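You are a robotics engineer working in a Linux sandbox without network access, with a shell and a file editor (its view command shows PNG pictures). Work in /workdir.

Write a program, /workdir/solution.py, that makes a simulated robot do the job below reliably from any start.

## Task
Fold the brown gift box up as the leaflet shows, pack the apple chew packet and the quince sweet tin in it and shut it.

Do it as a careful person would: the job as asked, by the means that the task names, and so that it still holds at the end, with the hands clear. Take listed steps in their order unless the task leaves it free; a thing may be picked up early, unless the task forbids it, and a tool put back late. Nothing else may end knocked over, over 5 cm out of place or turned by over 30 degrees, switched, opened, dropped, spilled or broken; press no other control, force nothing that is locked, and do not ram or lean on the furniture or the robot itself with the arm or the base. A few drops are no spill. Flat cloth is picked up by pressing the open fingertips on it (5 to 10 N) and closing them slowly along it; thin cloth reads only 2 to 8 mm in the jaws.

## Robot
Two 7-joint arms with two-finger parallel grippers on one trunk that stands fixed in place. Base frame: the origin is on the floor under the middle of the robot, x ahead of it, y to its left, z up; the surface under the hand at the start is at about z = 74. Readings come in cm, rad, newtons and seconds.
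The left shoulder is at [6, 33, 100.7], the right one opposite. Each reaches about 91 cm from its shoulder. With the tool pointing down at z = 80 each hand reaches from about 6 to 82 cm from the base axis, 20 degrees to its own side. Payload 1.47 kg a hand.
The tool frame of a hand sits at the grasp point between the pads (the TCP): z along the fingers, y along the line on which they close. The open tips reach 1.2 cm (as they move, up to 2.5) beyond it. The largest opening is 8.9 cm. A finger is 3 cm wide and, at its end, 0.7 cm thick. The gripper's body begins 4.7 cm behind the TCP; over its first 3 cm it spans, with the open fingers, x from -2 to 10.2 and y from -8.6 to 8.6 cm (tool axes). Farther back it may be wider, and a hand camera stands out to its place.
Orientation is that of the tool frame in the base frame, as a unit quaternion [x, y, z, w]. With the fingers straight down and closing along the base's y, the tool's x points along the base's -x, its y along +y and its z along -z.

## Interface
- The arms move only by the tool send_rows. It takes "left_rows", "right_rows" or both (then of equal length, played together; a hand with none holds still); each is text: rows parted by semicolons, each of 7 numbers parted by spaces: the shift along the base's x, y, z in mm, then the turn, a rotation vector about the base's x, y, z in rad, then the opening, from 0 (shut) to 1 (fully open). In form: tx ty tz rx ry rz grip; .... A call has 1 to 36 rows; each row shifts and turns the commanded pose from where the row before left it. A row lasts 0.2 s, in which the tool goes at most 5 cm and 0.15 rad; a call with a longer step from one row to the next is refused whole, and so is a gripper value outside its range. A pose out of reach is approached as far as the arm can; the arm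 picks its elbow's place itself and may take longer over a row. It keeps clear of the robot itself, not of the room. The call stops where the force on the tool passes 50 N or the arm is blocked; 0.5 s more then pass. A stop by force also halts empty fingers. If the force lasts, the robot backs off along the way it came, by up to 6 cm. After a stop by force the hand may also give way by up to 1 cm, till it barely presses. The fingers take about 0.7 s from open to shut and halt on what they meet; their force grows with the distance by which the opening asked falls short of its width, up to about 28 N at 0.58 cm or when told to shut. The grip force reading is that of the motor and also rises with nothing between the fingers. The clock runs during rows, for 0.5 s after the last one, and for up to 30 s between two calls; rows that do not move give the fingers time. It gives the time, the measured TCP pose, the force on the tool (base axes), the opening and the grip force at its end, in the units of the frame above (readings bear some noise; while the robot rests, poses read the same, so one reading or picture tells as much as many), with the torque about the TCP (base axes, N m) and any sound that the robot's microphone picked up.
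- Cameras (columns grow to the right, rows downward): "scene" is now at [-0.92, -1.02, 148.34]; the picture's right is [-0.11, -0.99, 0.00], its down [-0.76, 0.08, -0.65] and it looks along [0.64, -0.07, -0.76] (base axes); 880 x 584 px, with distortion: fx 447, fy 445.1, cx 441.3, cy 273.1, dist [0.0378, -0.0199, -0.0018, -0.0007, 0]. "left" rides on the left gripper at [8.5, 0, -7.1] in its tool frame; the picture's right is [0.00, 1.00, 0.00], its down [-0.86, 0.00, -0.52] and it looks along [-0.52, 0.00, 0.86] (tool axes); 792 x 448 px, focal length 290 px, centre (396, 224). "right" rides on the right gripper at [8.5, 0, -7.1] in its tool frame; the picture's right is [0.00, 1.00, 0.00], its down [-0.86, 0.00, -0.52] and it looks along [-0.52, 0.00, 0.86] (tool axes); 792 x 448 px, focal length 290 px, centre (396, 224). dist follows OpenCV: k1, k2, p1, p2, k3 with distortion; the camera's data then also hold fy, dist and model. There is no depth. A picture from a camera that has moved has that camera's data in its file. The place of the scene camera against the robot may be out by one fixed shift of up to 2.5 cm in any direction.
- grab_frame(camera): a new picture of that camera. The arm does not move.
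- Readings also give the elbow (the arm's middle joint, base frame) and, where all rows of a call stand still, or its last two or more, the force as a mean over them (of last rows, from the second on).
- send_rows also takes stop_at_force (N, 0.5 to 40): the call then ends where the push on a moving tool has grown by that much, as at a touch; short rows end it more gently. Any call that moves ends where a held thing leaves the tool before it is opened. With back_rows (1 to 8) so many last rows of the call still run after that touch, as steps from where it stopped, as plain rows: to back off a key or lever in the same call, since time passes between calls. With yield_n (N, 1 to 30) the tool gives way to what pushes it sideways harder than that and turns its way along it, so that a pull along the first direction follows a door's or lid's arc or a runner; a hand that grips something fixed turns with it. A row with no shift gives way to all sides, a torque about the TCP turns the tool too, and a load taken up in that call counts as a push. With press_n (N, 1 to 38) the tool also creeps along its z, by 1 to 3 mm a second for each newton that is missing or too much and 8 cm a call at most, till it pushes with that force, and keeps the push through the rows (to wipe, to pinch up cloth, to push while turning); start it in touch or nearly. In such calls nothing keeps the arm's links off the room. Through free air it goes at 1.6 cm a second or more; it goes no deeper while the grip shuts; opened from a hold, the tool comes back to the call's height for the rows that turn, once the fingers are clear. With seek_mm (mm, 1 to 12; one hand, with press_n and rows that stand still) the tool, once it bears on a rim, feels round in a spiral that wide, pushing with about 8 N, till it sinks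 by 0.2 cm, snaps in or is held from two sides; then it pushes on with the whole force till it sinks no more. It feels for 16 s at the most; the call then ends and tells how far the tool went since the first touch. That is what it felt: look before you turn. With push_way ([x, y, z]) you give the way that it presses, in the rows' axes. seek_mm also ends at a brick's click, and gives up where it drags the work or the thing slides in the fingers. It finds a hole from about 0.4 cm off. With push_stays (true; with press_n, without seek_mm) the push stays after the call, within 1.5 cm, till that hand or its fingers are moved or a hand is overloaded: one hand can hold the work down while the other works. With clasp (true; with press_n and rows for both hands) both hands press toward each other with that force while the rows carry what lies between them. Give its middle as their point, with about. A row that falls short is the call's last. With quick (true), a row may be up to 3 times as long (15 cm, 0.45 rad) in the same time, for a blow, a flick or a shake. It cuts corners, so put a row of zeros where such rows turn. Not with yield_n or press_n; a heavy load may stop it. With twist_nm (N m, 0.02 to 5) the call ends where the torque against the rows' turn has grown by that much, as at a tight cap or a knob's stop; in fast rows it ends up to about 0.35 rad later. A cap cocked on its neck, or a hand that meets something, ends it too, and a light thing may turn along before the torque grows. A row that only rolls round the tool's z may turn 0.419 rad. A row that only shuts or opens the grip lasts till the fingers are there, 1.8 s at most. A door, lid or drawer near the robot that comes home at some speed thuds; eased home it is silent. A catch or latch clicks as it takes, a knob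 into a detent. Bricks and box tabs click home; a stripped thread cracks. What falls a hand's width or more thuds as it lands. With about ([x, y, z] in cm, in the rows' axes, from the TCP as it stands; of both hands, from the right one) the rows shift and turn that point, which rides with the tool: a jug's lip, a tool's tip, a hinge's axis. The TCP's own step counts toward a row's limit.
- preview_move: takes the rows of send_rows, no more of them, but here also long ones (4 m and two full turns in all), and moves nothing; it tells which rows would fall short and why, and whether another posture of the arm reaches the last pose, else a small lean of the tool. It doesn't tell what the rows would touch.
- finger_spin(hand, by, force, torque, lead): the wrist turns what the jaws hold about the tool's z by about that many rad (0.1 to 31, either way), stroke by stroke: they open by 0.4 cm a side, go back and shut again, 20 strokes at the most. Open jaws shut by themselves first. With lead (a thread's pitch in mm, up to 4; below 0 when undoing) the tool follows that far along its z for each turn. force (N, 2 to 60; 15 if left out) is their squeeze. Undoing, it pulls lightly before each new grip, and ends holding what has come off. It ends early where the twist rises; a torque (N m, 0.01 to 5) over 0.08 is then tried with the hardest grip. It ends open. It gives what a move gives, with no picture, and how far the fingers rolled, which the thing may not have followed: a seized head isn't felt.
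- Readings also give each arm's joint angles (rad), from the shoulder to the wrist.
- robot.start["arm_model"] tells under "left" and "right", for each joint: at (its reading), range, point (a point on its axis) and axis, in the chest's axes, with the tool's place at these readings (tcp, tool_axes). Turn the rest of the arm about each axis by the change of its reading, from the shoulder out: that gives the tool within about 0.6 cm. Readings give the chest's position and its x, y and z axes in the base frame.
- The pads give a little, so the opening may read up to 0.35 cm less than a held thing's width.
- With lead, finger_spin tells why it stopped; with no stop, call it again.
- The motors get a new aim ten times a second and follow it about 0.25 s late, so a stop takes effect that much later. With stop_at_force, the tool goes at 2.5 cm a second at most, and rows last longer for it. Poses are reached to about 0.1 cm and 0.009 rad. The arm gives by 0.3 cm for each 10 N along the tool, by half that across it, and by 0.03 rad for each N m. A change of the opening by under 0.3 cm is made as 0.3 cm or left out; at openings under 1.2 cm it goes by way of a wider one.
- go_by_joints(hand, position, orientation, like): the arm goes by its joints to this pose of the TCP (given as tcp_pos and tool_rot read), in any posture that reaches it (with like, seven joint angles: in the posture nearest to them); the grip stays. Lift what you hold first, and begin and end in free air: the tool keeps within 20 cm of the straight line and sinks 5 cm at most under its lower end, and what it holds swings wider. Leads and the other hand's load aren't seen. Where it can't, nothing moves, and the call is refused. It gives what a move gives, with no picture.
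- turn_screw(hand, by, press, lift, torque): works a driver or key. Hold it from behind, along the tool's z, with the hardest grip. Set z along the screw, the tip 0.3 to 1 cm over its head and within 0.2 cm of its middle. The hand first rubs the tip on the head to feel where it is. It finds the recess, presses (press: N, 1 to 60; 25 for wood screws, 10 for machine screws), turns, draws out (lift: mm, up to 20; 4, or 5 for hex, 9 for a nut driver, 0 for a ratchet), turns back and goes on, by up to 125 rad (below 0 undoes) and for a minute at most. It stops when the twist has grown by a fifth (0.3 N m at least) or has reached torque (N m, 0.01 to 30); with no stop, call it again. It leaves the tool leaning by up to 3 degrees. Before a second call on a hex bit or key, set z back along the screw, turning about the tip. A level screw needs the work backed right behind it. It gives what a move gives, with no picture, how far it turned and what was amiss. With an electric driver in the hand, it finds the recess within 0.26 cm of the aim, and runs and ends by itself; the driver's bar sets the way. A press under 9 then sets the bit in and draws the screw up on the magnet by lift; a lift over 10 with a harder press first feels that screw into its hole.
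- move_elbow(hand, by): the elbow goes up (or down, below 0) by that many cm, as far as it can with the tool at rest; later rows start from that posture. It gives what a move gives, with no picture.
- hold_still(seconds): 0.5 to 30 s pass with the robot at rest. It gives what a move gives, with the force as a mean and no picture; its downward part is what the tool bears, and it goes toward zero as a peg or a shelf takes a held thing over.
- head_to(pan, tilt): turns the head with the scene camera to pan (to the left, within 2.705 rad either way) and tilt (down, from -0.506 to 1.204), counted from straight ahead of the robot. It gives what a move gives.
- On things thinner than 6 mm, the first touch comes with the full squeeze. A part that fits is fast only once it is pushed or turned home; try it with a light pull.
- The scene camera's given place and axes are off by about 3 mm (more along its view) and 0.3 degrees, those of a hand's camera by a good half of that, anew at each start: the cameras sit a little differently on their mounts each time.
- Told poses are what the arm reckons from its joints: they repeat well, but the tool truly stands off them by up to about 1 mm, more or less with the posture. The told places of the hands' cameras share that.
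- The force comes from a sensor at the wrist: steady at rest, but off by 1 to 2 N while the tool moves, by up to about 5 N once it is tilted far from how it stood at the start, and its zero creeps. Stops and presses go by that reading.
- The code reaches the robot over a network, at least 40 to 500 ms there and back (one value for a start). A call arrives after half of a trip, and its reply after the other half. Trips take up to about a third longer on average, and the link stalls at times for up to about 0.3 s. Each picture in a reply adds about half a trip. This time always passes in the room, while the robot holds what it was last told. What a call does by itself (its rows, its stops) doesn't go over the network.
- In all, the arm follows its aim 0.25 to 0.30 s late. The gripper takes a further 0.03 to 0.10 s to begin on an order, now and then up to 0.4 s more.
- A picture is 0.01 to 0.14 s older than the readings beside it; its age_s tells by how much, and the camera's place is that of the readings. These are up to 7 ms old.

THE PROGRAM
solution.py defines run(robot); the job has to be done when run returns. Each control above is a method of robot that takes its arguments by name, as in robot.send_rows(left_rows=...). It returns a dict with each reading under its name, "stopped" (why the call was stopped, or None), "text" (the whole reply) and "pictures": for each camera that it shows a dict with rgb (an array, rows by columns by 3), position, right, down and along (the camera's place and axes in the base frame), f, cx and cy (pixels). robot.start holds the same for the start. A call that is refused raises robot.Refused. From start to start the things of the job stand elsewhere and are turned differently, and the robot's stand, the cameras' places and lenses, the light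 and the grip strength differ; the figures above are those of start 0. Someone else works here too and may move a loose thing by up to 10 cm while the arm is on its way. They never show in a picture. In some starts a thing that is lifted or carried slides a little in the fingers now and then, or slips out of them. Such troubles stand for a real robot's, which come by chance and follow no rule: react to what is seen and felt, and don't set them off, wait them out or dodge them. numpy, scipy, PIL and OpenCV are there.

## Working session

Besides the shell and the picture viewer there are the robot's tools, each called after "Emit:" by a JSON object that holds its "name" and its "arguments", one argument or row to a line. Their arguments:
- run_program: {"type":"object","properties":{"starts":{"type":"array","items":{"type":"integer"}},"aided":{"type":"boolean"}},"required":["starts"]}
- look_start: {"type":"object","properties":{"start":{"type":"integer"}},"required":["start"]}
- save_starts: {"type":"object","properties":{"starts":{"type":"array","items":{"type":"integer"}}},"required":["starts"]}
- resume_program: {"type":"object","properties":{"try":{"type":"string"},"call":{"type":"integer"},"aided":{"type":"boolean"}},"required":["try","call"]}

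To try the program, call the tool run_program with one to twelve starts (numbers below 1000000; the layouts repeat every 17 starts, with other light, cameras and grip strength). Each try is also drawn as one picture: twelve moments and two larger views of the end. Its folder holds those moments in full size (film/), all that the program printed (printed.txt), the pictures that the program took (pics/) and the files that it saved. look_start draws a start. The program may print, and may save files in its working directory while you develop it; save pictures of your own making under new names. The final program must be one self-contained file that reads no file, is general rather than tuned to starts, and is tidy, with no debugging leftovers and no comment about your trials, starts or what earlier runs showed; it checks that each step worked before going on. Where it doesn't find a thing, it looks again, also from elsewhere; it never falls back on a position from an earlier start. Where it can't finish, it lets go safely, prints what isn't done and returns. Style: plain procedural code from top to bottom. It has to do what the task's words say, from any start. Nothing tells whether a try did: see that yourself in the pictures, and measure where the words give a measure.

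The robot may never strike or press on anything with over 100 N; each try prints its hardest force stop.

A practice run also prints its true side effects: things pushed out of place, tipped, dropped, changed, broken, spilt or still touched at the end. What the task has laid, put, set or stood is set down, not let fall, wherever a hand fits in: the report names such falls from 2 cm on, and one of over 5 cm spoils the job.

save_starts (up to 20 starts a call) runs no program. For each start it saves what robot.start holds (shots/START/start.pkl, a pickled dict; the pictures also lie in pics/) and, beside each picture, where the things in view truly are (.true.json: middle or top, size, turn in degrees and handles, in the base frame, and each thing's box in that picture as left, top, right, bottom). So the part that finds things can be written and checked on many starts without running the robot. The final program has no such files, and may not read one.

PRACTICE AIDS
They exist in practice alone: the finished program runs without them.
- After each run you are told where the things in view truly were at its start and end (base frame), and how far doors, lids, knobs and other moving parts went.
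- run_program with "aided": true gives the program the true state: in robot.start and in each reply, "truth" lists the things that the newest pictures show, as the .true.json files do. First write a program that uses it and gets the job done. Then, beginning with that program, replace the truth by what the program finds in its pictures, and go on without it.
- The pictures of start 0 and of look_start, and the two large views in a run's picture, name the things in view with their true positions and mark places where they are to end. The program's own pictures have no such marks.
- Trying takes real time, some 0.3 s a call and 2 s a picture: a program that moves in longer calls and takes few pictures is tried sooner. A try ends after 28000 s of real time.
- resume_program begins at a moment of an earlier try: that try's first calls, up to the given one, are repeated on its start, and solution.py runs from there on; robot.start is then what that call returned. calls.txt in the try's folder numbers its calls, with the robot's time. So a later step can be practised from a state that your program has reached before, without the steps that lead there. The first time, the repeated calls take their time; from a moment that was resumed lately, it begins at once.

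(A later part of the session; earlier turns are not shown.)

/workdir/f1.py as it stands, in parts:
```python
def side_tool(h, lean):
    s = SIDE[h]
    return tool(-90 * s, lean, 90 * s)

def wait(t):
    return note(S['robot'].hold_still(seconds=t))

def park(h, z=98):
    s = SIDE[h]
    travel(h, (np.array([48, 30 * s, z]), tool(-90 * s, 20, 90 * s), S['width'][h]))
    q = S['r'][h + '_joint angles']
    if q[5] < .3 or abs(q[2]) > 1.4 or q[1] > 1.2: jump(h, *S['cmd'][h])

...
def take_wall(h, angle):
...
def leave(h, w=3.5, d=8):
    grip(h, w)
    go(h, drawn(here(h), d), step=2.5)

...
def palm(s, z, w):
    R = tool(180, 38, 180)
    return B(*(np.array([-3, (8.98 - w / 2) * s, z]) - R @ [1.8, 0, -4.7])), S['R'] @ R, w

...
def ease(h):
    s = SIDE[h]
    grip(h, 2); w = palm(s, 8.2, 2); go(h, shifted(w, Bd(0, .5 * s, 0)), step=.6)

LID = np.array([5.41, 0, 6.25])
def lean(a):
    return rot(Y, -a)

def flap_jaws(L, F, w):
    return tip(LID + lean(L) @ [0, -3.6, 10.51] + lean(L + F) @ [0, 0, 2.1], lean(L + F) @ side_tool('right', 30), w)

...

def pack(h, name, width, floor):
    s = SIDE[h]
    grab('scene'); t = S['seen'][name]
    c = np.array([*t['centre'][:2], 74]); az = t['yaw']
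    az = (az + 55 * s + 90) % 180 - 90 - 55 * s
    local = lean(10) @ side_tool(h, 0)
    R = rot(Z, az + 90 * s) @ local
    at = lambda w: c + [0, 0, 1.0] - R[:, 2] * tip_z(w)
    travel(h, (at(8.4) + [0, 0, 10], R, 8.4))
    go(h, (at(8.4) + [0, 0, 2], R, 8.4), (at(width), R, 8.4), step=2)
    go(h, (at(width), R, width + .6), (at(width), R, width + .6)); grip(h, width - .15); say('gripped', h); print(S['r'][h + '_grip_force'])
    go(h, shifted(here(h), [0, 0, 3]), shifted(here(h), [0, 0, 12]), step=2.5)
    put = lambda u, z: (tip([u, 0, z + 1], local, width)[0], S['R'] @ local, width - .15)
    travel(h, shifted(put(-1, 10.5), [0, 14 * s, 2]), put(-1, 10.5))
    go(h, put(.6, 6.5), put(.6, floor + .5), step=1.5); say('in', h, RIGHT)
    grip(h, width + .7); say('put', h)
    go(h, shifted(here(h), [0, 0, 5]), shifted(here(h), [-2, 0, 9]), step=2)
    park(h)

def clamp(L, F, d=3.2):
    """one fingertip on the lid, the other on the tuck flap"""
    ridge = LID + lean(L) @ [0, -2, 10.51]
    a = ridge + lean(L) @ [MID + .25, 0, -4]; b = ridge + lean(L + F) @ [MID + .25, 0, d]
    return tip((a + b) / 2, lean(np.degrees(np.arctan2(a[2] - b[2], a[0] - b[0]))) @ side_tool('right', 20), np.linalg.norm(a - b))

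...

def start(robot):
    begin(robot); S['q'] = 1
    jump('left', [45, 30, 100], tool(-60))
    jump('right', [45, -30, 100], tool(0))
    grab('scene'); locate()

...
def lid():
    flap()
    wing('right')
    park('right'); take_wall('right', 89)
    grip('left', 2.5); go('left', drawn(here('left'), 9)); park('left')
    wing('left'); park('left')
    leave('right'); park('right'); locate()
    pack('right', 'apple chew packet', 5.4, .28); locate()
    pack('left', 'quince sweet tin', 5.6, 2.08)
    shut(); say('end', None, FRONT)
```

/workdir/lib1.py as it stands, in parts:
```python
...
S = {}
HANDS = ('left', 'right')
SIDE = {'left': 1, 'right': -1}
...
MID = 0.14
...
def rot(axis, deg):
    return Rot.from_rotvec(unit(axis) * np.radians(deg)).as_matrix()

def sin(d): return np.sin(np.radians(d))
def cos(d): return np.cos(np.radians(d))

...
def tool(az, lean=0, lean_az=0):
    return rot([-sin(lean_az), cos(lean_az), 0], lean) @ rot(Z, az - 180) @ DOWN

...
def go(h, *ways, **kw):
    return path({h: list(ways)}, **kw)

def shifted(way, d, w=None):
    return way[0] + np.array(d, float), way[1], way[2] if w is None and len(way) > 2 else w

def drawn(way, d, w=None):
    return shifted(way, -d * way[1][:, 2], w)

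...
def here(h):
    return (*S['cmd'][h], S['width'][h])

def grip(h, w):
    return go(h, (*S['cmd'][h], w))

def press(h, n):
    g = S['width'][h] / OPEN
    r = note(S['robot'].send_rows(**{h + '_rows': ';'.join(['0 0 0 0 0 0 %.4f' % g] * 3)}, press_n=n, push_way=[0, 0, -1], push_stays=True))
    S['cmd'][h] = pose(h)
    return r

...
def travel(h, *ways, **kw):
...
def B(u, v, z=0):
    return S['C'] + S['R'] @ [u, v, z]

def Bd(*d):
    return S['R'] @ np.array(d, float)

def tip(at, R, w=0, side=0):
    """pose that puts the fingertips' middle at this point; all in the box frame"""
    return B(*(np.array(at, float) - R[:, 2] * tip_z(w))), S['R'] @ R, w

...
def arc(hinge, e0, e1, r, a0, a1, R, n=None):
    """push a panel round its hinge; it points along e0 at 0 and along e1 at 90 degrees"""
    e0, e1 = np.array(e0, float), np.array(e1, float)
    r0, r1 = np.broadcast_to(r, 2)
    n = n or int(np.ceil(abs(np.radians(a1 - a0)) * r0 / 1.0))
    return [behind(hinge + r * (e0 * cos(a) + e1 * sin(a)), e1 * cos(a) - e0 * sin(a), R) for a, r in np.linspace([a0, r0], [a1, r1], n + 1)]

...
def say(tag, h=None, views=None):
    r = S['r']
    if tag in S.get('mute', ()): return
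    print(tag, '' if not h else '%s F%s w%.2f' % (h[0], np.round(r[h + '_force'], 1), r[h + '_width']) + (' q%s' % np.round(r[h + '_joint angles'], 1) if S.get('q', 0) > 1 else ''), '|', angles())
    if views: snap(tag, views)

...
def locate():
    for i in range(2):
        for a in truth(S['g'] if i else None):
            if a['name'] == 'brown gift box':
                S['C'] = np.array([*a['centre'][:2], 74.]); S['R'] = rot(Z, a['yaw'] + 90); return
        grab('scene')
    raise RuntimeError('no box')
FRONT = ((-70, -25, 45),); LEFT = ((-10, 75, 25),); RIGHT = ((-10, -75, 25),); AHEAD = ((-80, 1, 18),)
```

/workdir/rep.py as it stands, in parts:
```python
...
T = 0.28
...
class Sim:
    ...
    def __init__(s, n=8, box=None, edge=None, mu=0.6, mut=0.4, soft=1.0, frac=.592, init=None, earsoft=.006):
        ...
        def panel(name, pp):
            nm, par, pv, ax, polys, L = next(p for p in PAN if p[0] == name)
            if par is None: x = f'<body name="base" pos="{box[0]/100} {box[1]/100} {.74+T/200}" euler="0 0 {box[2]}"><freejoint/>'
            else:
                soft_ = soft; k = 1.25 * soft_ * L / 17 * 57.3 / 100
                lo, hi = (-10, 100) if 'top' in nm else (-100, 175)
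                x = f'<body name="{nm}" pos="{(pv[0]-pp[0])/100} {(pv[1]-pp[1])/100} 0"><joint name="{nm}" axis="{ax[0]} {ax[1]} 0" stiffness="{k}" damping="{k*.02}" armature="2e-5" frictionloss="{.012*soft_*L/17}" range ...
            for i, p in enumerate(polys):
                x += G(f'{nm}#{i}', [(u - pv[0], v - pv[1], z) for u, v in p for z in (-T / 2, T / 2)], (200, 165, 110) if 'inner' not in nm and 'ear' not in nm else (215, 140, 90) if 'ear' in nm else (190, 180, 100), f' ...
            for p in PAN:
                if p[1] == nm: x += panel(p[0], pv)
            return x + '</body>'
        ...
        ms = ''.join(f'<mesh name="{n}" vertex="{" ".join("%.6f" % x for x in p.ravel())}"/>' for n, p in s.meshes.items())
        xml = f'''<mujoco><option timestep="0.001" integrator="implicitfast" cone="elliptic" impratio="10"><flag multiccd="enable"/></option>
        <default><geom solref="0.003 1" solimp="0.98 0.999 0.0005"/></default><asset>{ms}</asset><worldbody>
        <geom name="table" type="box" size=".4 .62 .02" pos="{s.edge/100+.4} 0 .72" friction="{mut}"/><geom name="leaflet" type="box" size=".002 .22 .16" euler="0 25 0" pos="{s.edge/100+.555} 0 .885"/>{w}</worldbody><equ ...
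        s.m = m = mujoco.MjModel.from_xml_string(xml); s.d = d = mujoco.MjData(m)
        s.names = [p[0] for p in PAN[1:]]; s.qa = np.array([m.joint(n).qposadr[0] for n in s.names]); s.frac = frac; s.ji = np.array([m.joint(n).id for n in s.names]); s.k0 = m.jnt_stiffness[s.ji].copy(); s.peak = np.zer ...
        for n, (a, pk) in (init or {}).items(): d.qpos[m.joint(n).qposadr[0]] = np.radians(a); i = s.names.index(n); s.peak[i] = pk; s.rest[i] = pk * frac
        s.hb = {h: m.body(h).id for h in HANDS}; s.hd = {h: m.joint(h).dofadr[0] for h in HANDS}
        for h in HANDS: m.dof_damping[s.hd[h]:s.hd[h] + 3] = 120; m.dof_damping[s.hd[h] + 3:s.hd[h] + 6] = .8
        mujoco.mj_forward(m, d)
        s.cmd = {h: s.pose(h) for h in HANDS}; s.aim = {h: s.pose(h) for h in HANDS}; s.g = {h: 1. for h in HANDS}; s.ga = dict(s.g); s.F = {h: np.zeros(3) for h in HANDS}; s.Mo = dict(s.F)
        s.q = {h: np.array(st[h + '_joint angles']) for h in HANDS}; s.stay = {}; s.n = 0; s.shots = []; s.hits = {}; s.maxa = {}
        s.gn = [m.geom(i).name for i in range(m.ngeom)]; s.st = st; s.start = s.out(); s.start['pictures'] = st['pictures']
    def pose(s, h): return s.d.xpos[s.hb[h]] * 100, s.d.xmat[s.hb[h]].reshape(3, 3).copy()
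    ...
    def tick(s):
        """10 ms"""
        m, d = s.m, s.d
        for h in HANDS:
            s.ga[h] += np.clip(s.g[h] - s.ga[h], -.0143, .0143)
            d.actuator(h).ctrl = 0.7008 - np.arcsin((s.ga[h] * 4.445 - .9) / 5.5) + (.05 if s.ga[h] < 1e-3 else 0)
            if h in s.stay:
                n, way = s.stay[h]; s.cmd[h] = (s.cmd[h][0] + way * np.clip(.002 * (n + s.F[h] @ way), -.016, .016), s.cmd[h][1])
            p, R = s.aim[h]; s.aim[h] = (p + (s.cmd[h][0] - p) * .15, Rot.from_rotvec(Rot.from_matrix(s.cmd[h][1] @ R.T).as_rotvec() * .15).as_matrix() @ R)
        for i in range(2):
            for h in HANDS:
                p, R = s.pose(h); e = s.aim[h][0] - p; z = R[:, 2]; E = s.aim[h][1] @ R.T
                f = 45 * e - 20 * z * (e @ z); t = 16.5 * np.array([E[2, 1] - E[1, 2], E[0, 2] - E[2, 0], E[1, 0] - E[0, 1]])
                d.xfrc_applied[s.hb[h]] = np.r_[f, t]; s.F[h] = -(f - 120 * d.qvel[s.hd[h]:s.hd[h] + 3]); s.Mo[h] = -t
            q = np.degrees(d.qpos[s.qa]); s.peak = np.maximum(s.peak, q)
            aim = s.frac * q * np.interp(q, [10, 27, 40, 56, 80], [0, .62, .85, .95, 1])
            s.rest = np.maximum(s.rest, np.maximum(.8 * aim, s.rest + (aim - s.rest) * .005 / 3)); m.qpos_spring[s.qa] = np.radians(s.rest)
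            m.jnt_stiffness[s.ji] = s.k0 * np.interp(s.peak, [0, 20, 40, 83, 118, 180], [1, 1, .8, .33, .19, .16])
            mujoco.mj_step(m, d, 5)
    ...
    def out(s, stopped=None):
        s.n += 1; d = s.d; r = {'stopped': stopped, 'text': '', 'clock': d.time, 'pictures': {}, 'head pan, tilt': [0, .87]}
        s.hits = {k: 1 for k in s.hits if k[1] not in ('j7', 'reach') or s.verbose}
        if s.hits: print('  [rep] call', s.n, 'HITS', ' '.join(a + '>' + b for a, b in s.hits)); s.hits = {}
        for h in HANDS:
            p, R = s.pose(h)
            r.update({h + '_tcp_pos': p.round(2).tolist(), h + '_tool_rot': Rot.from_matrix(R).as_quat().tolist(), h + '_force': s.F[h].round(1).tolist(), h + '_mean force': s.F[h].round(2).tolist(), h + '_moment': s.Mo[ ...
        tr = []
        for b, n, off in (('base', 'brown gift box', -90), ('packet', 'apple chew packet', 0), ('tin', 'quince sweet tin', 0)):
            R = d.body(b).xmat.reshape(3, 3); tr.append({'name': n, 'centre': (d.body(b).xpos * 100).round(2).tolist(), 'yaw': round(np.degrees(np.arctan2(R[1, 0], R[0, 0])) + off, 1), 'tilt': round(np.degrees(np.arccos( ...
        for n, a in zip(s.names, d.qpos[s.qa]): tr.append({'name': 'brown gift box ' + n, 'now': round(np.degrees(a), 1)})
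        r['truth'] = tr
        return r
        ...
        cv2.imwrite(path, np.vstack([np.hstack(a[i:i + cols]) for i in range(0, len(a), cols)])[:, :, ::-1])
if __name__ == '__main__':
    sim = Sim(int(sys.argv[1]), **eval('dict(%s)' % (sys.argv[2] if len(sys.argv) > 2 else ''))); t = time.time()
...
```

```bash
cd /workdir; python - <<'E'
s=open('rep.py').read()
s=s.replace("""q = np.degrees(d.qpos[s.qa]); s.peak = np.maximum(s.peak, q)""","""q = np.degrees(d.qpos[s.qa]); s.peak = np.maximum(s.peak, abs(q))""")
s=s.replace("""            s.rest = np.maximum(s.rest, np.maximum(.8 * aim, s.rest + (aim - s.rest) * .005 / 3));""","""            aim = s.frac * q * np.interp(abs(q), [10, 27, 40, 56, 80], [0, .62, .85, .95, 1]); new = s.rest + (aim - s.rest) * .005 / 3
            s.rest = np.where(q > 0, np.maximum(s.rest, np.maximum(.8 * aim, new)), np.minimum(s.rest, np.minimum(.8 * aim, new)));""")
s=s.replace("if k[1] not in ('j7', 'reach') or s.verbose}","if (k[1] not in ('j7', 'reach') or s.verbose) and 'wall top' not in k[1]}")
s=s.replace("""        tr = []
        for b, n, off""","""        for h in HANDS:
            a, b = [np.degrees(d.joint(h + n).qpos[0]) for n in (' wall top', ' inner wall')]
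            if a > 80 and a + b > 176 and h not in s.clicked: s.clicked.add(h); r['heard'] = 'click, click'
        tr = []
        for b, n, off""").replace("s.stay = {};","s.stay = {}; s.clicked = set();")
s=s.replace("""if __name__ == '__main__':""","""BOX = {'front wall': (88, 128), 'back wall': (88, 144), **{h + n: v for h in ('left ', 'right ') for n, v in (('front ear', (89.5, 143)), ('back ear', (89.5, 143)), ('outer wall', (90, 90)), ('wall top', (90, 95)), ('inner wall', (90, 105)))}}
if __name__ == '__main__':""")
open('rep.py','w').write(s)
s=open('f1.py').read()
s=s.replace("""    grip(h, 2); w = palm(s, 8.2, 2); go(h, shifted(w, Bd(0, .5 * s, 0)), step=.6)""","""    grip(h, 2); travel(h, shifted(here(h), [0, 0, 2]), step=.7); go(h, shifted(palm(s, 8.2, 2), Bd(0, .5 * s, 0)))""")
open('f1.py','w').write(s)
E
cat > t2.py <<'E'
S['hide'] = 'ear|outer|inner|top'
def run(robot):
    start(robot); park('right')
    w = shifted(palm(1, 8.2, 2), Bd(0, .5, 0))
    travel('left', drawn(w, 9)); go('left', w); grip('left', 0)
    lid()
E
cat lib1.py f1.py t2.py > solution.py; timeout 550 python rep.py 0 "earsoft=.004,box=(54,0,0),init=BOX" > tmp/o.txt 2>&1;  cut -c1-200 tmp/o.txt | grep -v -E "jump|seat|  off " | head -70
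```

```text
   HEARD click, click
round r F[ 0.  0. -0.] w5.01 | 54.0,-0.1,0 FW=85 BW=88
flap r F[0.2 0.3 0.2] w0.27 | 54.0,-0.1,0 FW=84 BW=88
flap r F[-1.8  2.1  3.1] w0.27 | 54.1,-0.2,0 FW=84 BW=83 lid=-4 flap=39
flap r F[ 4.4  2.  14.6] w0.26 | 54.0,-0.2,0 FW=84 BW=83 lid=-22 flap=85
flap r F[ 3.5 -0.3  6.3] w0.27 | 53.7,-0.1,-0 FW=84 BW=86 lid=-46 flap=134
flap done r F[-0. -0.  0.] w3.50 | 53.9,-0.1,0 FW=84 BW=88 lid=-25 flap=80
wing r F[ 1.5 -0.7 -0.3] w-0.18 | 53.8,-0.0,-1 FW=83 BW=91 lid=-15 flap=79 Rwing=12
  [rep] call 21 HITS left:plug>tuck flap
wing r F[2.4 0.3 0.9] w-0.18 | 53.6,-0.1,-1 FW=84 BW=91 lid=9 flap=64 Rwing=20
  [rep] call 23 HITS left:plug>tuck flap
wing done r F[ 0. -0.  0.] w-0.17 | 53.7,-0.1,0 FW=84 BW=91 flap=73 Rwing=21
round r F[ 0.  0. -0.] w3.40 | 53.7,-0.1,0 FW=83 BW=90 flap=75 Rwing=20
pinched r F[-3.7  0.1 -2.9] w0.27 | 53.9,-0.1,0 FW=90 BW=90 flap=75 Rwing=20
wing l F[1.6 0.6 0.4] w-0.18 | 53.8,-0.1,1 t2 FW=91 BW=91 lid=10 flap=77 Lwing=13 Rwing=20
  [rep] call 35 HITS right:body>tuck flap
wing l F[-0.8  1.2  0.6] w-0.18 | 53.9,-0.1,0 FW=88 BW=82 lid=-5 flap=77 Lwing=130 Rwing=20
wing done l F[-0.  0.  0.] w-0.17 | 53.9,-0.1,0 FW=88 BW=83 flap=77 Lwing=80 Rwing=20
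gripped r F[-0.  -0.  -0.1] w5.53 | 53.9,-0.1,0 FW=85 BW=84 flap=77 Lwing=77 Rwing=20
13.92780341020341
  [rep] call 48 HITS right1:bracket>tuck flap
  [rep] call 49 HITS right1:bracket>tuck flap right1:knuckle>tuck flap right-1:bracket>front wall right:body>tuck flap
in r F[0.4 0.1 4.6] w5.51 | 54.6,1.8,6 t4 FW=82 BW=83 flap=79 Lwing=76 Rwing=20
  [rep] call 50 HITS right-1:bracket>front wall right:body>tuck flap right1:knuckle>lid
put r F[0.6 0.1 3.2] w6.09 | 54.5,1.8,6 t5 FW=82 BW=82 lid=-6 flap=79 Lwing=76 Rwing=20
  [rep] call 51 HITS right-1:bracket>front wall right1:knuckle>lid right:body>tuck flap right1:knuckle>tuck flap
  [rep] call 52 HITS right1:knuckle>tuck flap
gripped l F[ 0.1  0.  -0.1] w5.73 | 55.8,1.7,7 FW=83 BW=83 flap=75 Lwing=76 Rwing=20
13.996690621618585
  [rep] call 60 HITS left:cam>tuck flap left:cam>left lid wing
in l F[-0.7  1.2  2. ] w5.77 | 55.6,-14.0,1 FW=88 BW=88 flap=76 Lwing=74 Rwing=20
  [rep] call 61 HITS left:cam>left lid wing
put l F[-0.2  0.6  1.7] w6.31 | 55.8,-14.2,2 FW=87 BW=88 flap=76 Lwing=72 Rwing=20
  [rep] call 62 HITS left:cam>left lid wing left:cam>tuck flap
pressed l F[ 0.1  2.7 14.2] w6.02 | 55.8,-14.3,2 FW=86 BW=87 flap=75 Lwing=80 Rwing=20
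  [rep] call 67 HITS right-1:bracket>right lid wing right-1:knuckle>right lid wing
lid r F[ 1.3 -2.4  6.9] w-0.18 | 53.0,-15.5,-13 FW=88 BW=89 lid=23 flap=76 Lwing=48 Rwing=23
  [rep] call 68 HITS right-1:knuckle>right lid wing
lid r F[ 0.2 -0.2  0. ] w-0.17 | 49.9,-16.2,-29 FW=87 BW=90 lid=11 flap=77 Lwing=70 Rwing=20
lid free r F[ 0. -0.  0.] w-0.17 | 50.1,-16.9,-26 FW=86 BW=90 lid=9 flap=77 Lwing=71 Rwing=20
  [rep] call 72 HITS right:body>lid right:body>tuck flap
clamp r F[ 1.5  4.6 13.4] w4.65 | 49.3,-17.5,-27 FW=81 BW=71 lid=46 flap=151 Lwing=73 Rwing=20
  [rep] call 73 HITS right:body>lid
tucked r F[ 0.2  7.8 11.2] w4.72 | 49.4,-17.5,-27 FW=80 BW=59 lid=77 flap=144 Lwing=75 Rwing=13
  [rep] call 74 HITS right:body>lid right-1:link>tuck flap
down r F[12.7  5.5 22.8] w7.25 | 49.2,-17.5,-28 FW=79 BW=74 lid=77 flap=124 Lwing=75 Rwing=13
  [rep] call 75 HITS right:body>lid right-1:link>tuck flap
home r F[1.  2.7 4.7] w7.08 | 49.0,-17.5,-28 FW=79 BW=76 lid=72 flap=123 Lwing=75 Rwing=15
  [rep] call 76 HITS right-1:link>tuck flap
home r F[0.4 3.6 9.8] w7.12 | 49.0,-17.5,-28 FW=79 BW=76 lid=73 flap=122 Lwing=75 Rwing=15
  [rep] call 78 HITS right-1:link>tuck flap right:body>lid
off r F[-0. -0.  0.] w7.01 | 49.0,-17.5,-28 FW=77 BW=84 lid=43 flap=90 Lwing=75 Rwing=19
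end  | 49.0,-17.5,-28 FW=77 BW=84 lid=44 flap=89 Lwing=75 Rwing=19
sim 147 s in 73 s
```

```bash
cd /workdir; python - <<'E'
s=open('f1.py').read()
a=s.index("def flap_jaws"); b=s.index("def pack(")
s=s[:a]+'''def flap_jaws(h, L, F, w):
    return tip(LID + lean(L) @ [0, 2.5 * SIDE[h], 10.51] + lean(L + F) @ [0, 0, 2.1], lean(L + F) @ side_tool(h, 25), w)

def flap(h):
    w = flap_jaws(h, 0, 0, 5)
    travel(h, drawn(w, 8)); go(h, w, step=2); say('round', h)
    grip(h, 0); say('flap', h, RIGHT)
    way = [shifted(flap_jaws(h, -56 * t, 135 * t, 0), Bd(.3 * t, 0, 0)) for t in np.linspace(0, 1, 16)]
    go(h, *way[:6]); say('flap', h)
    go(h, *way[6:11]); say('flap', h)
    go(h, *way[11:]); wait(5); say('flap', h, RIGHT)
    go(h, *way[:7:-1]); leave(h, 3.5, 7); say('flap done', h)

def wing(h):
    s = SIDE[h]; R = side_tool(h, 60)
    keys = np.array([(-25, 0, 4.2), (0, 0, 4.2), (15, 1.2, 4.2), (30, 1.9, 4.2), (50, 1.7, 4.1), (70, 1.1, 3.9), (90, .3, 3.8), (110, -.4, 3.8), (130, -1, 3.8), (160, -1.6, 3.8)])
    way = [arc(LID + [-np.interp(a, *keys.T[:2]), 7.71 * s, 4.6], Y * s, -X, np.interp(a, *keys.T[::2]), a, a, R, 1)[0] for a in range(-25, 156, 12)]
    travel(h, shifted(way[0], Bd(0, 7 * s, 2)))
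    go(h, way[0], *way[:6], step=2); say('wing 35', h)
    go(h, *way[6:9], step=2); say('wing 71', h)
    go(h, *way[9:12], step=2); say('wing 107', h)
    go(h, *way[12:], step=2); wait(5); say('wing', h, FRONT)
    go(h, *way[-2:-9:-1], shifted(way[-8], Bd(0, 3 * s, 0)), shifted(way[-8], Bd(0, 12 * s, 2)), step=2); say('wing done', h)

def take_side(h):
    w = shifted(palm(SIDE[h], 8.2, 3.5), Bd(0, 1.25 * SIDE[h], 0))
    travel(h, drawn(w, 9)); go(h, w, step=2.5); grip(h, 0)

'''+s[b:]
s=s.replace("""    flap()
    wing('right')
    park('right'); take_wall('right', 89)
    grip('left', 2.5); go('left', drawn(here('left'), 9)); park('left')
    wing('left'); park('left')
    leave('right'); park('right'); locate()""","""    wing('right')
    take_side('right')
    leave('left', 2.5, 9); park('left')
    wing('left'); park('left')
    flap('left'); park('left')
    leave('right', 2.5, 9); park('right'); locate()""")
open('f1.py','w').write(s)
E
cat lib1.py f1.py t2.py > solution.py; timeout 550 python rep.py 0 "earsoft=.004,box=(54,0,0),init=BOX" > tmp/o.txt 2>&1;  cut -c1-200 tmp/o.txt | grep -v -E "jump|seat|  off " | head -70
```

```text
   HEARD click, click
wing 35 r F[ 2.4 -1.2  0.1] w-0.18 | 53.8,0.0,-1 FW=84 BW=91 lid=13 Rwing=30
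wing 71 r F[ 1.3 -3.5  0.6] w-0.18 | 53.9,0.1,-0 FW=84 BW=91 lid=10 Rwing=62
wing 107 r F[-0.4 -3.4  1.7] w-0.18 | 54.0,0.1,0 FW=84 BW=90 lid=4 Rwing=106
wing r F[-1.1 -1.4 -0.1] w-0.18 | 53.9,-0.0,0 FW=84 BW=83 lid=-6 Rwing=140
wing done r F[-0. -0.  0.] w-0.17 | 53.9,-0.1,0 FW=83 BW=83 Rwing=85
  [rep] call 23 HITS right:body>right lid wing
wing 35 l F[ 3.2  1.2 -0. ] w-0.18 | 53.6,-0.0,1 FW=82 BW=91 Lwing=45 Rwing=82
  [rep] call 24 HITS right:body>right lid wing
wing 71 l F[0.7 2.4 0.6] w-0.18 | 53.8,-0.0,0 FW=82 BW=90 Lwing=72 Rwing=82
  [rep] call 25 HITS right:body>right lid wing
wing 107 l F[-0.2  2.4  1. ] w-0.18 | 53.9,-0.0,-0 FW=82 BW=86 Lwing=103 Rwing=82
wing l F[-1.   1.   0.6] w-0.18 | 54.0,0.0,-0 FW=82 BW=80 lid=-4 Lwing=139 Rwing=82
wing done l F[-0.  0.  0.] w-0.17 | 54.0,0.1,-0 FW=82 BW=81 Lwing=85 Rwing=81
round l F[-0.3 -0.1 -0. ] w5.00 | 54.0,0.1,-0 FW=82 BW=80 lid=-7 flap=21 Lwing=83 Rwing=81
flap l F[0. 0. 0.] w-0.17 | 54.0,0.1,-0 FW=82 BW=80 flap=22 Lwing=83 Rwing=81
flap l F[-0.3 -0.1 -0.1] w-0.18 | 54.0,0.1,-0 FW=82 BW=81 lid=-6 flap=22 Lwing=83 Rwing=81
flap l F[-1.4  0.1 -0.2] w-0.18 | 54.0,0.1,-0 FW=82 BW=80 lid=-15 flap=22 Lwing=83 Rwing=81
flap l F[-1.3 -0.1  1.6] w-0.18 | 53.8,0.1,-0 t3 FW=81 BW=78 lid=-32 flap=23 Lwing=82 Rwing=81
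flap done l F[-0.  0.  0.] w3.50 | 53.9,0.1,-0 t2 FW=81 BW=80 lid=-14 flap=23 Lwing=81 Rwing=81
gripped r F[ 0.5 -0.5  9.8] w5.28 | 51.2,-30.5,117 t109 FW=81 BW=88 lid=-14 flap=16 Lwing=80 Rwing=81
1.041125074818001
stopped force
in r F[-1.   1.7  5.4] w5.23 | 49.6,-15.2,-105 t6 FW=81 BW=78 lid=-22 flap=23 Lwing=80 Rwing=80
put r F[-0.1  0.9  3.1] w6.12 | 49.6,-15.2,-105 t4 FW=80 BW=73 lid=-17 flap=23 Lwing=80 Rwing=80
gripped l F[-0.  -0.  -0.1] w5.73 | 49.6,-15.2,-106 FW=77 BW=75 lid=-14 flap=23 Lwing=80 Rwing=80
14.01958243284788
in l F[-0.  -0.  -0.5] w5.71 | 49.6,-15.2,-106 FW=77 BW=78 lid=-14 flap=23 Lwing=80 Rwing=80
put l F[0. 0. 0.] w6.31 | 49.6,-15.2,-106 FW=77 BW=78 lid=-14 flap=23 Lwing=80 Rwing=80
pressed l F[ 3.6 -0.8 14.6] w6.03 | 49.6,-15.2,-106 FW=78 BW=80 lid=-14 flap=23 Lwing=80 Rwing=80
  [rep] call 69 HITS right-1:link>right lid wing right-1:bracket>right lid wing right-1:bracket>lid
lid r F[-0.9  0.   0.1] w-0.18 | 49.2,-12.5,-121 t3 FW=86 BW=92 lid=4 flap=23 Lwing=80 Rwing=80
  [rep] call 70 HITS right-1:bracket>lid right-1:knuckle>right lid wing
lid r F[-2.3  0.5  0.7] w-0.17 | 49.5,-9.8,-135 t5 FW=86 BW=92 lid=5 flap=23 Lwing=78 Rwing=81
  [rep] call 72 HITS right-1:knuckle>right lid wing right-1:knuckle>lid
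lid free r F[-0. -0.  0.] w-0.17 | 49.1,-11.3,-126 FW=86 BW=91 flap=23 Lwing=78 Rwing=81
  [rep] call 74 HITS left link1>right link1 left link1>right link2 left link1>right link3
clamp r F[-5.6  0.7  4.1] w4.53 | 51.7,-4.2,-161 t7 FW=87 BW=92 lid=16 flap=22 Lwing=75 Rwing=85
  [rep] call 75 HITS left link1>right link1 left link1>right link2 left link1>right link3 right:cam>tuck flap left link4>right link4
tucked r F[-4.3 -1.7  7.2] w4.65 | 53.6,-3.4,-165 FW=87 BW=92 lid=18 flap=31 Lwing=76 Rwing=84
  [rep] call 76 HITS right:cam>tuck flap left link1>right link1 left link1>right link2 left link1>right link3 left link4>right link4
down r F[-7.1 -1.1 10. ] w7.01 | 57.0,-1.6,179 FW=87 BW=92 lid=18 flap=27 Lwing=76 Rwing=82
  [rep] call 77 HITS right:cam>tuck flap left link1>right link1 left link1>right link2 left link1>right link3 left link4>right link4
home r F[-3.8  1.5  4. ] w7.02 | 57.2,-1.6,178 FW=87 BW=92 lid=19 flap=27 Lwing=76 Rwing=81
  [rep] call 78 HITS right:cam>tuck flap left link1>right link1 left link1>right link2 left link1>right link3 left link4>right link4
home r F[-3.   0.4 10. ] w7.02 | 57.2,-1.5,178 FW=87 BW=92 lid=19 flap=27 Lwing=77 Rwing=81
  [rep] call 80 HITS right:cam>tuck flap left link1>right link1 left link1>right link2 left link1>right link3 left link4>right link4 left link1>right link4
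off r F[-0.  0.  0.] w7.01 | 57.4,-1.5,177 FW=85 BW=91 lid=10 flap=24 Lwing=78 Rwing=80
  [rep] call 81 HITS left link1>right link1 left link1>right link2 left link1>right link3 left link1>right link4
end  | 57.4,-1.4,177 FW=85 BW=91 lid=9 flap=24 Lwing=78 Rwing=80
sim 161 s in 62 s
```

```bash
cd /workdir; python - <<'E'
s=open('f1.py').read()
s=s.replace("""(130, -1, 3.8), (160, -1.6, 3.8)])""","""(130, -1.2, 3.8), (155, -2.1, 3.8)])""")
s=s.replace("""np.interp(a, *keys.T[::2]), a, a, R, 1)[0]""","""np.interp(a, *keys.T[::2]), a, a, rot(Z, s * np.interp(a, (90, 155), (0, 25))) @ R, 1)[0]""")
s=s.replace("""    w = flap_jaws(h, 0, 0, 5)
    travel(h, drawn(w, 8)); go(h, w, step=2); say('round', h)
    grip(h, 0); say('flap', h, RIGHT)""","""    w = shifted(flap_jaws(h, 0, 0, 8.5), Bd(1.4, 0, .6))
    travel(h, drawn(w, 7)); go(h, w, step=2); say('round', h)
    go(h, *[shifted(flap_jaws(h, 0, 0, k), Bd(k / 6, 0, 0)) for k in (6, 4, 2, 1.2, 1.2, 0)]); say('flap', h, RIGHT)""")
open('f1.py','w').write(s)
E
cat lib1.py f1.py t2.py > solution.py; timeout 550 python rep.py 0 "earsoft=.003,box=(54,0,0),init=BOX" > tmp/o.txt 2>&1;  cut -c1-200 tmp/o.txt | grep -v -E "jump|seat|  off |wing [0-9]" | head -48
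```

```text
   HEARD click, click
wing r F[-1.4 -1.6  0. ] w-0.18 | 53.9,-0.0,0 FW=83 BW=83 lid=-8 Rwing=148
wing done r F[-0. -0.  0.] w-0.17 | 54.0,-0.1,0 FW=83 BW=83 Rwing=90
  [rep] call 23 HITS right:body>right lid wing
  [rep] call 24 HITS right:body>right lid wing
  [rep] call 25 HITS right:body>right lid wing
wing l F[-1.3  1.   0.8] w-0.18 | 54.0,0.1,-0 FW=82 BW=80 lid=-6 Lwing=144 Rwing=86
wing done l F[-0.  0.  0.] w-0.17 | 54.0,0.1,-0 FW=82 BW=81 Lwing=88 Rwing=86
round l F[ 0. -0. -0.] w8.51 | 54.0,0.1,-0 FW=82 BW=82 Lwing=86 Rwing=86
flap l F[ 0.8 -0.   1. ] w0.27 | 54.0,0.1,0 FW=82 BW=86 lid=6 Lwing=86 Rwing=86
flap l F[-0.9 -0.9  6.3] w0.27 | 54.0,0.1,-0 FW=82 BW=81 lid=-4 flap=39 Lwing=86 Rwing=86
flap l F[ 5.2  0.3 14.3] w0.26 | 54.0,0.1,0 FW=82 BW=80 lid=-23 flap=86 Lwing=86 Rwing=86
flap l F[3.7 1.8 5.9] w0.27 | 53.7,0.0,0 FW=82 BW=82 lid=-46 flap=134 Lwing=85 Rwing=85
flap done l F[-0.  0.  0.] w3.50 | 53.9,0.1,-0 FW=82 BW=87 lid=-25 flap=73 Lwing=84 Rwing=85
gripped r F[ 0.1  0.  -0. ] w5.53 | 50.2,-22.8,-73 t61 FW=82 BW=83 lid=-24 flap=76 Lwing=83 Rwing=85
13.983409865685724
in r F[ 1.9 -1.7 16.5] w5.56 | 50.8,-20.1,-82 FW=79 BW=68 lid=-25 flap=77 Lwing=81 Rwing=85
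  [rep] call 52 HITS right:body>packet
put r F[-0.1  0.7  0.8] w6.11 | 50.9,-20.3,-83 FW=79 BW=66 lid=-25 flap=77 Lwing=81 Rwing=85
gripped l F[-0.  -0.  -0.1] w5.73 | 50.9,-20.3,-84 FW=77 BW=71 lid=-25 flap=77 Lwing=82 Rwing=85
13.95168945727903
in l F[ 0.8 -0.2  9.2] w5.60 | 51.0,-20.4,-84 FW=76 BW=74 lid=-25 flap=77 Lwing=82 Rwing=85
put l F[-0.6 -0.5  3.1] w6.33 | 51.0,-20.4,-84 FW=76 BW=74 lid=-25 flap=77 Lwing=82 Rwing=85
pressed l F[ 3.3  0.7 14.5] w6.03 | 51.0,-20.4,-84 FW=76 BW=78 lid=-24 flap=77 Lwing=83 Rwing=85
  [rep] call 69 HITS right-1:link>right lid wing right-1:bracket>right lid wing right-1:link>lid right-1:bracket>lid right-1:knuckle>right lid wing
lid r F[-1.8 -0.6  0.2] w-0.18 | 49.2,-17.1,-103 t6 FW=82 BW=92 lid=-14 flap=77 Lwing=82 Rwing=87
  [rep] call 70 HITS right-1:knuckle>right lid wing right-1:bracket>lid
lid r F[-3.3 -0.2  0.8] w-0.17 | 48.6,-15.5,-112 t5 FW=85 BW=92 lid=9 flap=78 Lwing=83 Rwing=87
  [rep] call 72 HITS right-1:knuckle>right lid wing
lid free r F[-0. -0.  0.] w-0.17 | 48.3,-15.6,-109 FW=84 BW=91 flap=78 Lwing=83 Rwing=86
  [rep] call 74 HITS right:body>tuck flap
clamp r F[15.2  4.6 32.6] w4.54 | 48.3,-15.7,-109 FW=86 BW=91 lid=18 flap=154 Lwing=83 Rwing=87
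  [rep] call 75 HITS right:body>tuck flap
stopped force
tucked r F[ 0.6 -1.8  2. ] w4.59 | 48.3,-15.7,-109 FW=86 BW=91 lid=18 flap=151 Lwing=83 Rwing=91
  [rep] call 76 HITS right:body>tuck flap
stopped force
down r F[ 0.9 -3.4  2.3] w6.06 | 48.2,-15.7,-109 FW=86 BW=91 lid=21 flap=135 Lwing=83 Rwing=93
  [rep] call 77 HITS right:body>tuck flap
home r F[ 0.5 -0.1  4.1] w7.04 | 48.2,-15.7,-109 FW=86 BW=91 lid=16 flap=122 Lwing=83 Rwing=90
  [rep] call 78 HITS right:body>tuck flap
home r F[ 1.6  0.6 10. ] w7.04 | 48.2,-15.7,-109 FW=86 BW=91 lid=16 flap=122 Lwing=83 Rwing=90
  [rep] call 80 HITS right:body>tuck flap
off r F[-0.  0.  0.] w7.01 | 47.2,-17.1,-102 FW=85 BW=89 lid=6 flap=90 Lwing=83 Rwing=87
end  | 47.2,-17.1,-102 FW=84 BW=89 lid=6 flap=89 Lwing=83 Rwing=87
sim 159 s in 64 s
```

```bash
cd /workdir; python - <<'E'
s=open('rep.py').read()
s=s.replace("s.clicked.add(h); r['heard'] = 'click, click'","s.clicked.add(h); r['heard'] = 'click, click'; s.m.joint(h + ' wall top').range[0] = np.radians(84); s.m.joint(h + ' inner wall').range[0] = np.radians(86)")
s=s.replace('range="{lo} {hi}"','range="{lo} {hi}" solreflimit=".003 1" solimplimit=".99 .999 .001"')
open('rep.py','w').write(s)
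E
timeout 550 python rep.py 0 "earsoft=.003,box=(54,0,0),init=BOX" > tmp/o.txt 2>&1;  cut -c1-200 tmp/o.txt | grep -v -E "jump|seat|  off |wing [0-9]" | sed -n '13,48p'
```

```text
flap l F[2.6 0.9 5.2] w0.27 | 53.4,0.1,0 t4 FW=83 BW=83 lid=-43 flap=134 Lwing=86 Rwing=85
flap done l F[-0.  0.  0.] w3.50 | 53.6,0.1,0 t3 FW=83 BW=87 lid=-22 flap=73 Lwing=86 Rwing=85
gripped r F[-0.  -0.  -0.1] w5.53 | 53.7,0.0,0 FW=83 BW=86 lid=-22 flap=76 Lwing=85 Rwing=85
13.946714495073048
in r F[ 0.   0.  -0.5] w5.51 | 53.7,0.0,0 FW=83 BW=86 lid=-22 flap=76 Lwing=85 Rwing=85
put r F[-0. -0.  0.] w6.11 | 53.7,0.0,0 FW=83 BW=86 lid=-22 flap=77 Lwing=85 Rwing=85
gripped l F[-0.  -0.  -0.1] w5.73 | 53.7,0.0,0 FW=83 BW=86 lid=-22 flap=77 Lwing=85 Rwing=85
13.951689456076451
in l F[ 0.   0.  -0.5] w5.71 | 53.7,0.0,0 FW=83 BW=86 lid=-22 flap=77 Lwing=84 Rwing=85
put l F[-0. -0.  0.] w6.31 | 53.7,0.0,0 FW=83 BW=86 lid=-22 flap=77 Lwing=84 Rwing=85
pressed l F[-0.   1.1  4.1] w6.02 | 53.7,0.0,0 FW=83 BW=85 lid=-22 flap=77 Lwing=84 Rwing=85
  [rep] call 69 HITS right-1:link>right lid wing right-1:bracket>right lid wing right-1:bracket>lid
lid r F[ 1.4 -0.3  1.5] w-0.18 | 53.0,-0.4,-4 FW=84 BW=91 lid=19 flap=77 Lwing=84 Rwing=85
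lid r F[-0.1 -1.9  0.5] w-0.17 | 48.2,-1.6,-26 FW=84 BW=91 lid=16 flap=77 Lwing=85 Rwing=85
  [rep] call 72 HITS right-1:knuckle>right lid wing
lid free r F[ 0. -0.  0.] w-0.17 | 48.1,-1.6,-26 FW=84 BW=91 lid=9 flap=77 Lwing=85 Rwing=85
  [rep] call 74 HITS right:body>tuck flap
clamp r F[-0.6  3.2  6.5] w4.57 | 47.9,-2.1,-21 t18 FW=84 BW=84 lid=51 flap=147 Lwing=87 Rwing=87
  [rep] call 75 HITS right:body>tuck flap right:body>lid
tucked r F[-1.5  0.7  5.2] w4.74 | 48.5,-3.2,-17 t20 FW=84 BW=84 lid=72 flap=139 Lwing=88 Rwing=88
  [rep] call 76 HITS right:body>tuck flap
down r F[ 4.   1.2 14.4] w7.07 | 49.9,-4.0,-12 FW=83 BW=91 lid=76 flap=97 Lwing=89 Rwing=89
home r F[ 1.5 -1.2  4. ] w7.03 | 49.8,-4.0,-12 FW=83 BW=91 lid=74 flap=98 Lwing=88 Rwing=88
home r F[ 1.6 -0.2  9.9] w7.05 | 49.8,-4.0,-12 FW=83 BW=91 lid=75 flap=98 Lwing=88 Rwing=88
off r F[-0. -0.  0.] w7.01 | 49.8,-3.9,-12 FW=83 BW=91 lid=48 flap=87 Lwing=88 Rwing=88
end  | 49.8,-3.9,-12 FW=83 BW=91 lid=48 flap=87 Lwing=88 Rwing=88
sim 149 s in 62 s
```

```bash
cd /workdir; python - <<'E'
s=open('f1.py').read()
a=s.index("def clamp("); b=s.index("def start(robot)")
s=s[:a]+'''def clamp(L, e, F, n, d, side):
    """one fingertip on the lid, e from its edge, the other n off the tuck flap, d from that edge"""
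    ridge = LID + lean(L) @ [0, -1, 10.51]
    a = ridge + lean(L) @ [MID, 0, -e]; b = ridge + lean(L + F) @ [MID + n, 0, d]
    T = lean(np.degrees(np.arctan2(a[2] - b[2], a[0] - b[0])))
    return tip((a + b) / 2 + T @ [0, 0, 1.5 * sin(side)], T @ side_tool('right', side), np.linalg.norm(a - b))

def pusher(L, e, w, side, pitch=0):
    a = LID + lean(L) @ [MID, -1, 10.51 - e]; a[0] = max(a[0], LID[0] + MID - 10.51 * sin(L))
    return tip(a + lean(pitch) @ [-w / 2, 0, 1.5 * sin(side)], lean(pitch) @ side_tool('right', side), w)

def hold_corner():
    h = 'left'; R = tool(180, 65, 90); w = 1.45
    b = tip([0, 8.98 - .35 - w / 2 * cos(65), 6.4 + .35 - w / 2 * sin(65)], R, w)
    travel(h, shifted(b, Bd(0, 7, 3)), shifted(b, Bd(0, 2, 0)))
    go(h, b, step=.5); S['C'] = B(0, -.35)
    go(h, shifted(b, [0, 0, -.3])); press(h, 30); say('pressed', h, FRONT)

def shut():
    locate(); hold_corner()
    h = 'right'
    way = [pusher(L, 2.2, 8.4, side) for L, side in ((-33, 35), (-22, 35), (-11, 33), (0, 30), (10, 27), (20, 24))]
    travel(h, drawn(way[0], 8))
    go(h, *way, step=2); say('lid', h, RIGHT)
    way = [clamp(*k, 20) for k in ((30, 2.6, 78, 1.2, 6), (38, 3.2, 78, 1, 5), (44, 3.8, 80, .3, 3.8), (47, 4, 95, 0, 3.3), (50, 4, 108, 0, 3.2), (53, 4, 117, 0, 3.2), (58, 4, 118, 0, 3.2), (62, 4, 116, 0, 3.2), (66, 4, 113, 0, 3.1))]
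    go(h, *way[:3], step=1.5); say('clamp', h, RIGHT)
    go(h, *way[3:6], step=1.5); say('clamp', h, RIGHT)
    go(h, *way[6:], step=1.5); say('tucked', h, RIGHT)
    way = [pusher(L, e, w, 15, 15) for L, e, w in ((68, 3.8, 5.5), (72, 3.4, 6), (77, 3, 6), (82, 2.6, 6), (87, 2.4, 6))]
    go(h, *way, step=1); say('down', h, RIGHT)
    for n in (4, 10):
        press(h, n); say('home', h, FRONT)
    wait(5); say('home', h)
    go(h, shifted(here(h), [0, 0, 2]), shifted(here(h), [0, 0, 8]), step=1); say('off', h)
    go('left', shifted(here('left'), [0, 0, 2]), shifted(here('left'), [0, 8, 10]))

'''+s[b:]
open('f1.py','w').write(s)
E
cat lib1.py f1.py t2.py > solution.py; timeout 550 python rep.py 0 "earsoft=.003,box=(54,0,0),init=BOX" > tmp/o.txt 2>&1;  cut -c1-200 tmp/o.txt | grep -v -E "jump|seat|  off |wing [0-9]" | sed -n '23,48p'
```

```text
pressed l F[ 0.  -2.7 30.1] w1.77 | 53.7,-0.4,0 FW=84 BW=85 lid=-22 flap=77 Lwing=84 Rwing=85
  [rep] call 71 HITS right:body>tuck flap
lid r F[1.6 0.4 0.2] w8.42 | 53.7,-0.4,0 FW=85 BW=91 lid=18 flap=82 Lwing=84 Rwing=85
clamp r F[ 1.  -0.1  3.4] w6.22 | 53.7,-0.4,0 FW=85 BW=91 lid=41 flap=80 Lwing=87 Rwing=87
clamp r F[-1.9 -0.   3.9] w4.10 | 53.7,-0.4,0 FW=85 BW=91 lid=50 flap=116 Lwing=88 Rwing=88
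tucked r F[-1.1 -0.3  4.2] w4.29 | 53.7,-0.4,0 FW=85 BW=91 lid=63 flap=113 Lwing=88 Rwing=88
down r F[ 1.3 -0.3  1.9] w6.03 | 53.7,-0.4,0 FW=85 BW=91 lid=85 flap=93 Lwing=88 Rwing=89
home r F[ 0.3 -0.1  1.9] w6.02 | 53.7,-0.4,0 FW=85 BW=91 lid=88 flap=91 Lwing=88 Rwing=89
home r F[-0.   0.8 10. ] w6.07 | 53.7,-0.4,0 FW=85 BW=91 lid=91 flap=88 Lwing=88 Rwing=89
home r F[-0.3  0.2 10. ] w6.07 | 53.7,-0.4,0 FW=85 BW=91 lid=91 flap=88 Lwing=88 Rwing=89
off r F[-0. -0.  0.] w6.01 | 53.7,-0.4,0 FW=85 BW=91 lid=76 flap=98 Lwing=88 Rwing=89
end  | 53.7,-0.4,0 FW=84 BW=91 lid=73 flap=99 Lwing=88 Rwing=88
sim 141 s in 57 s
```

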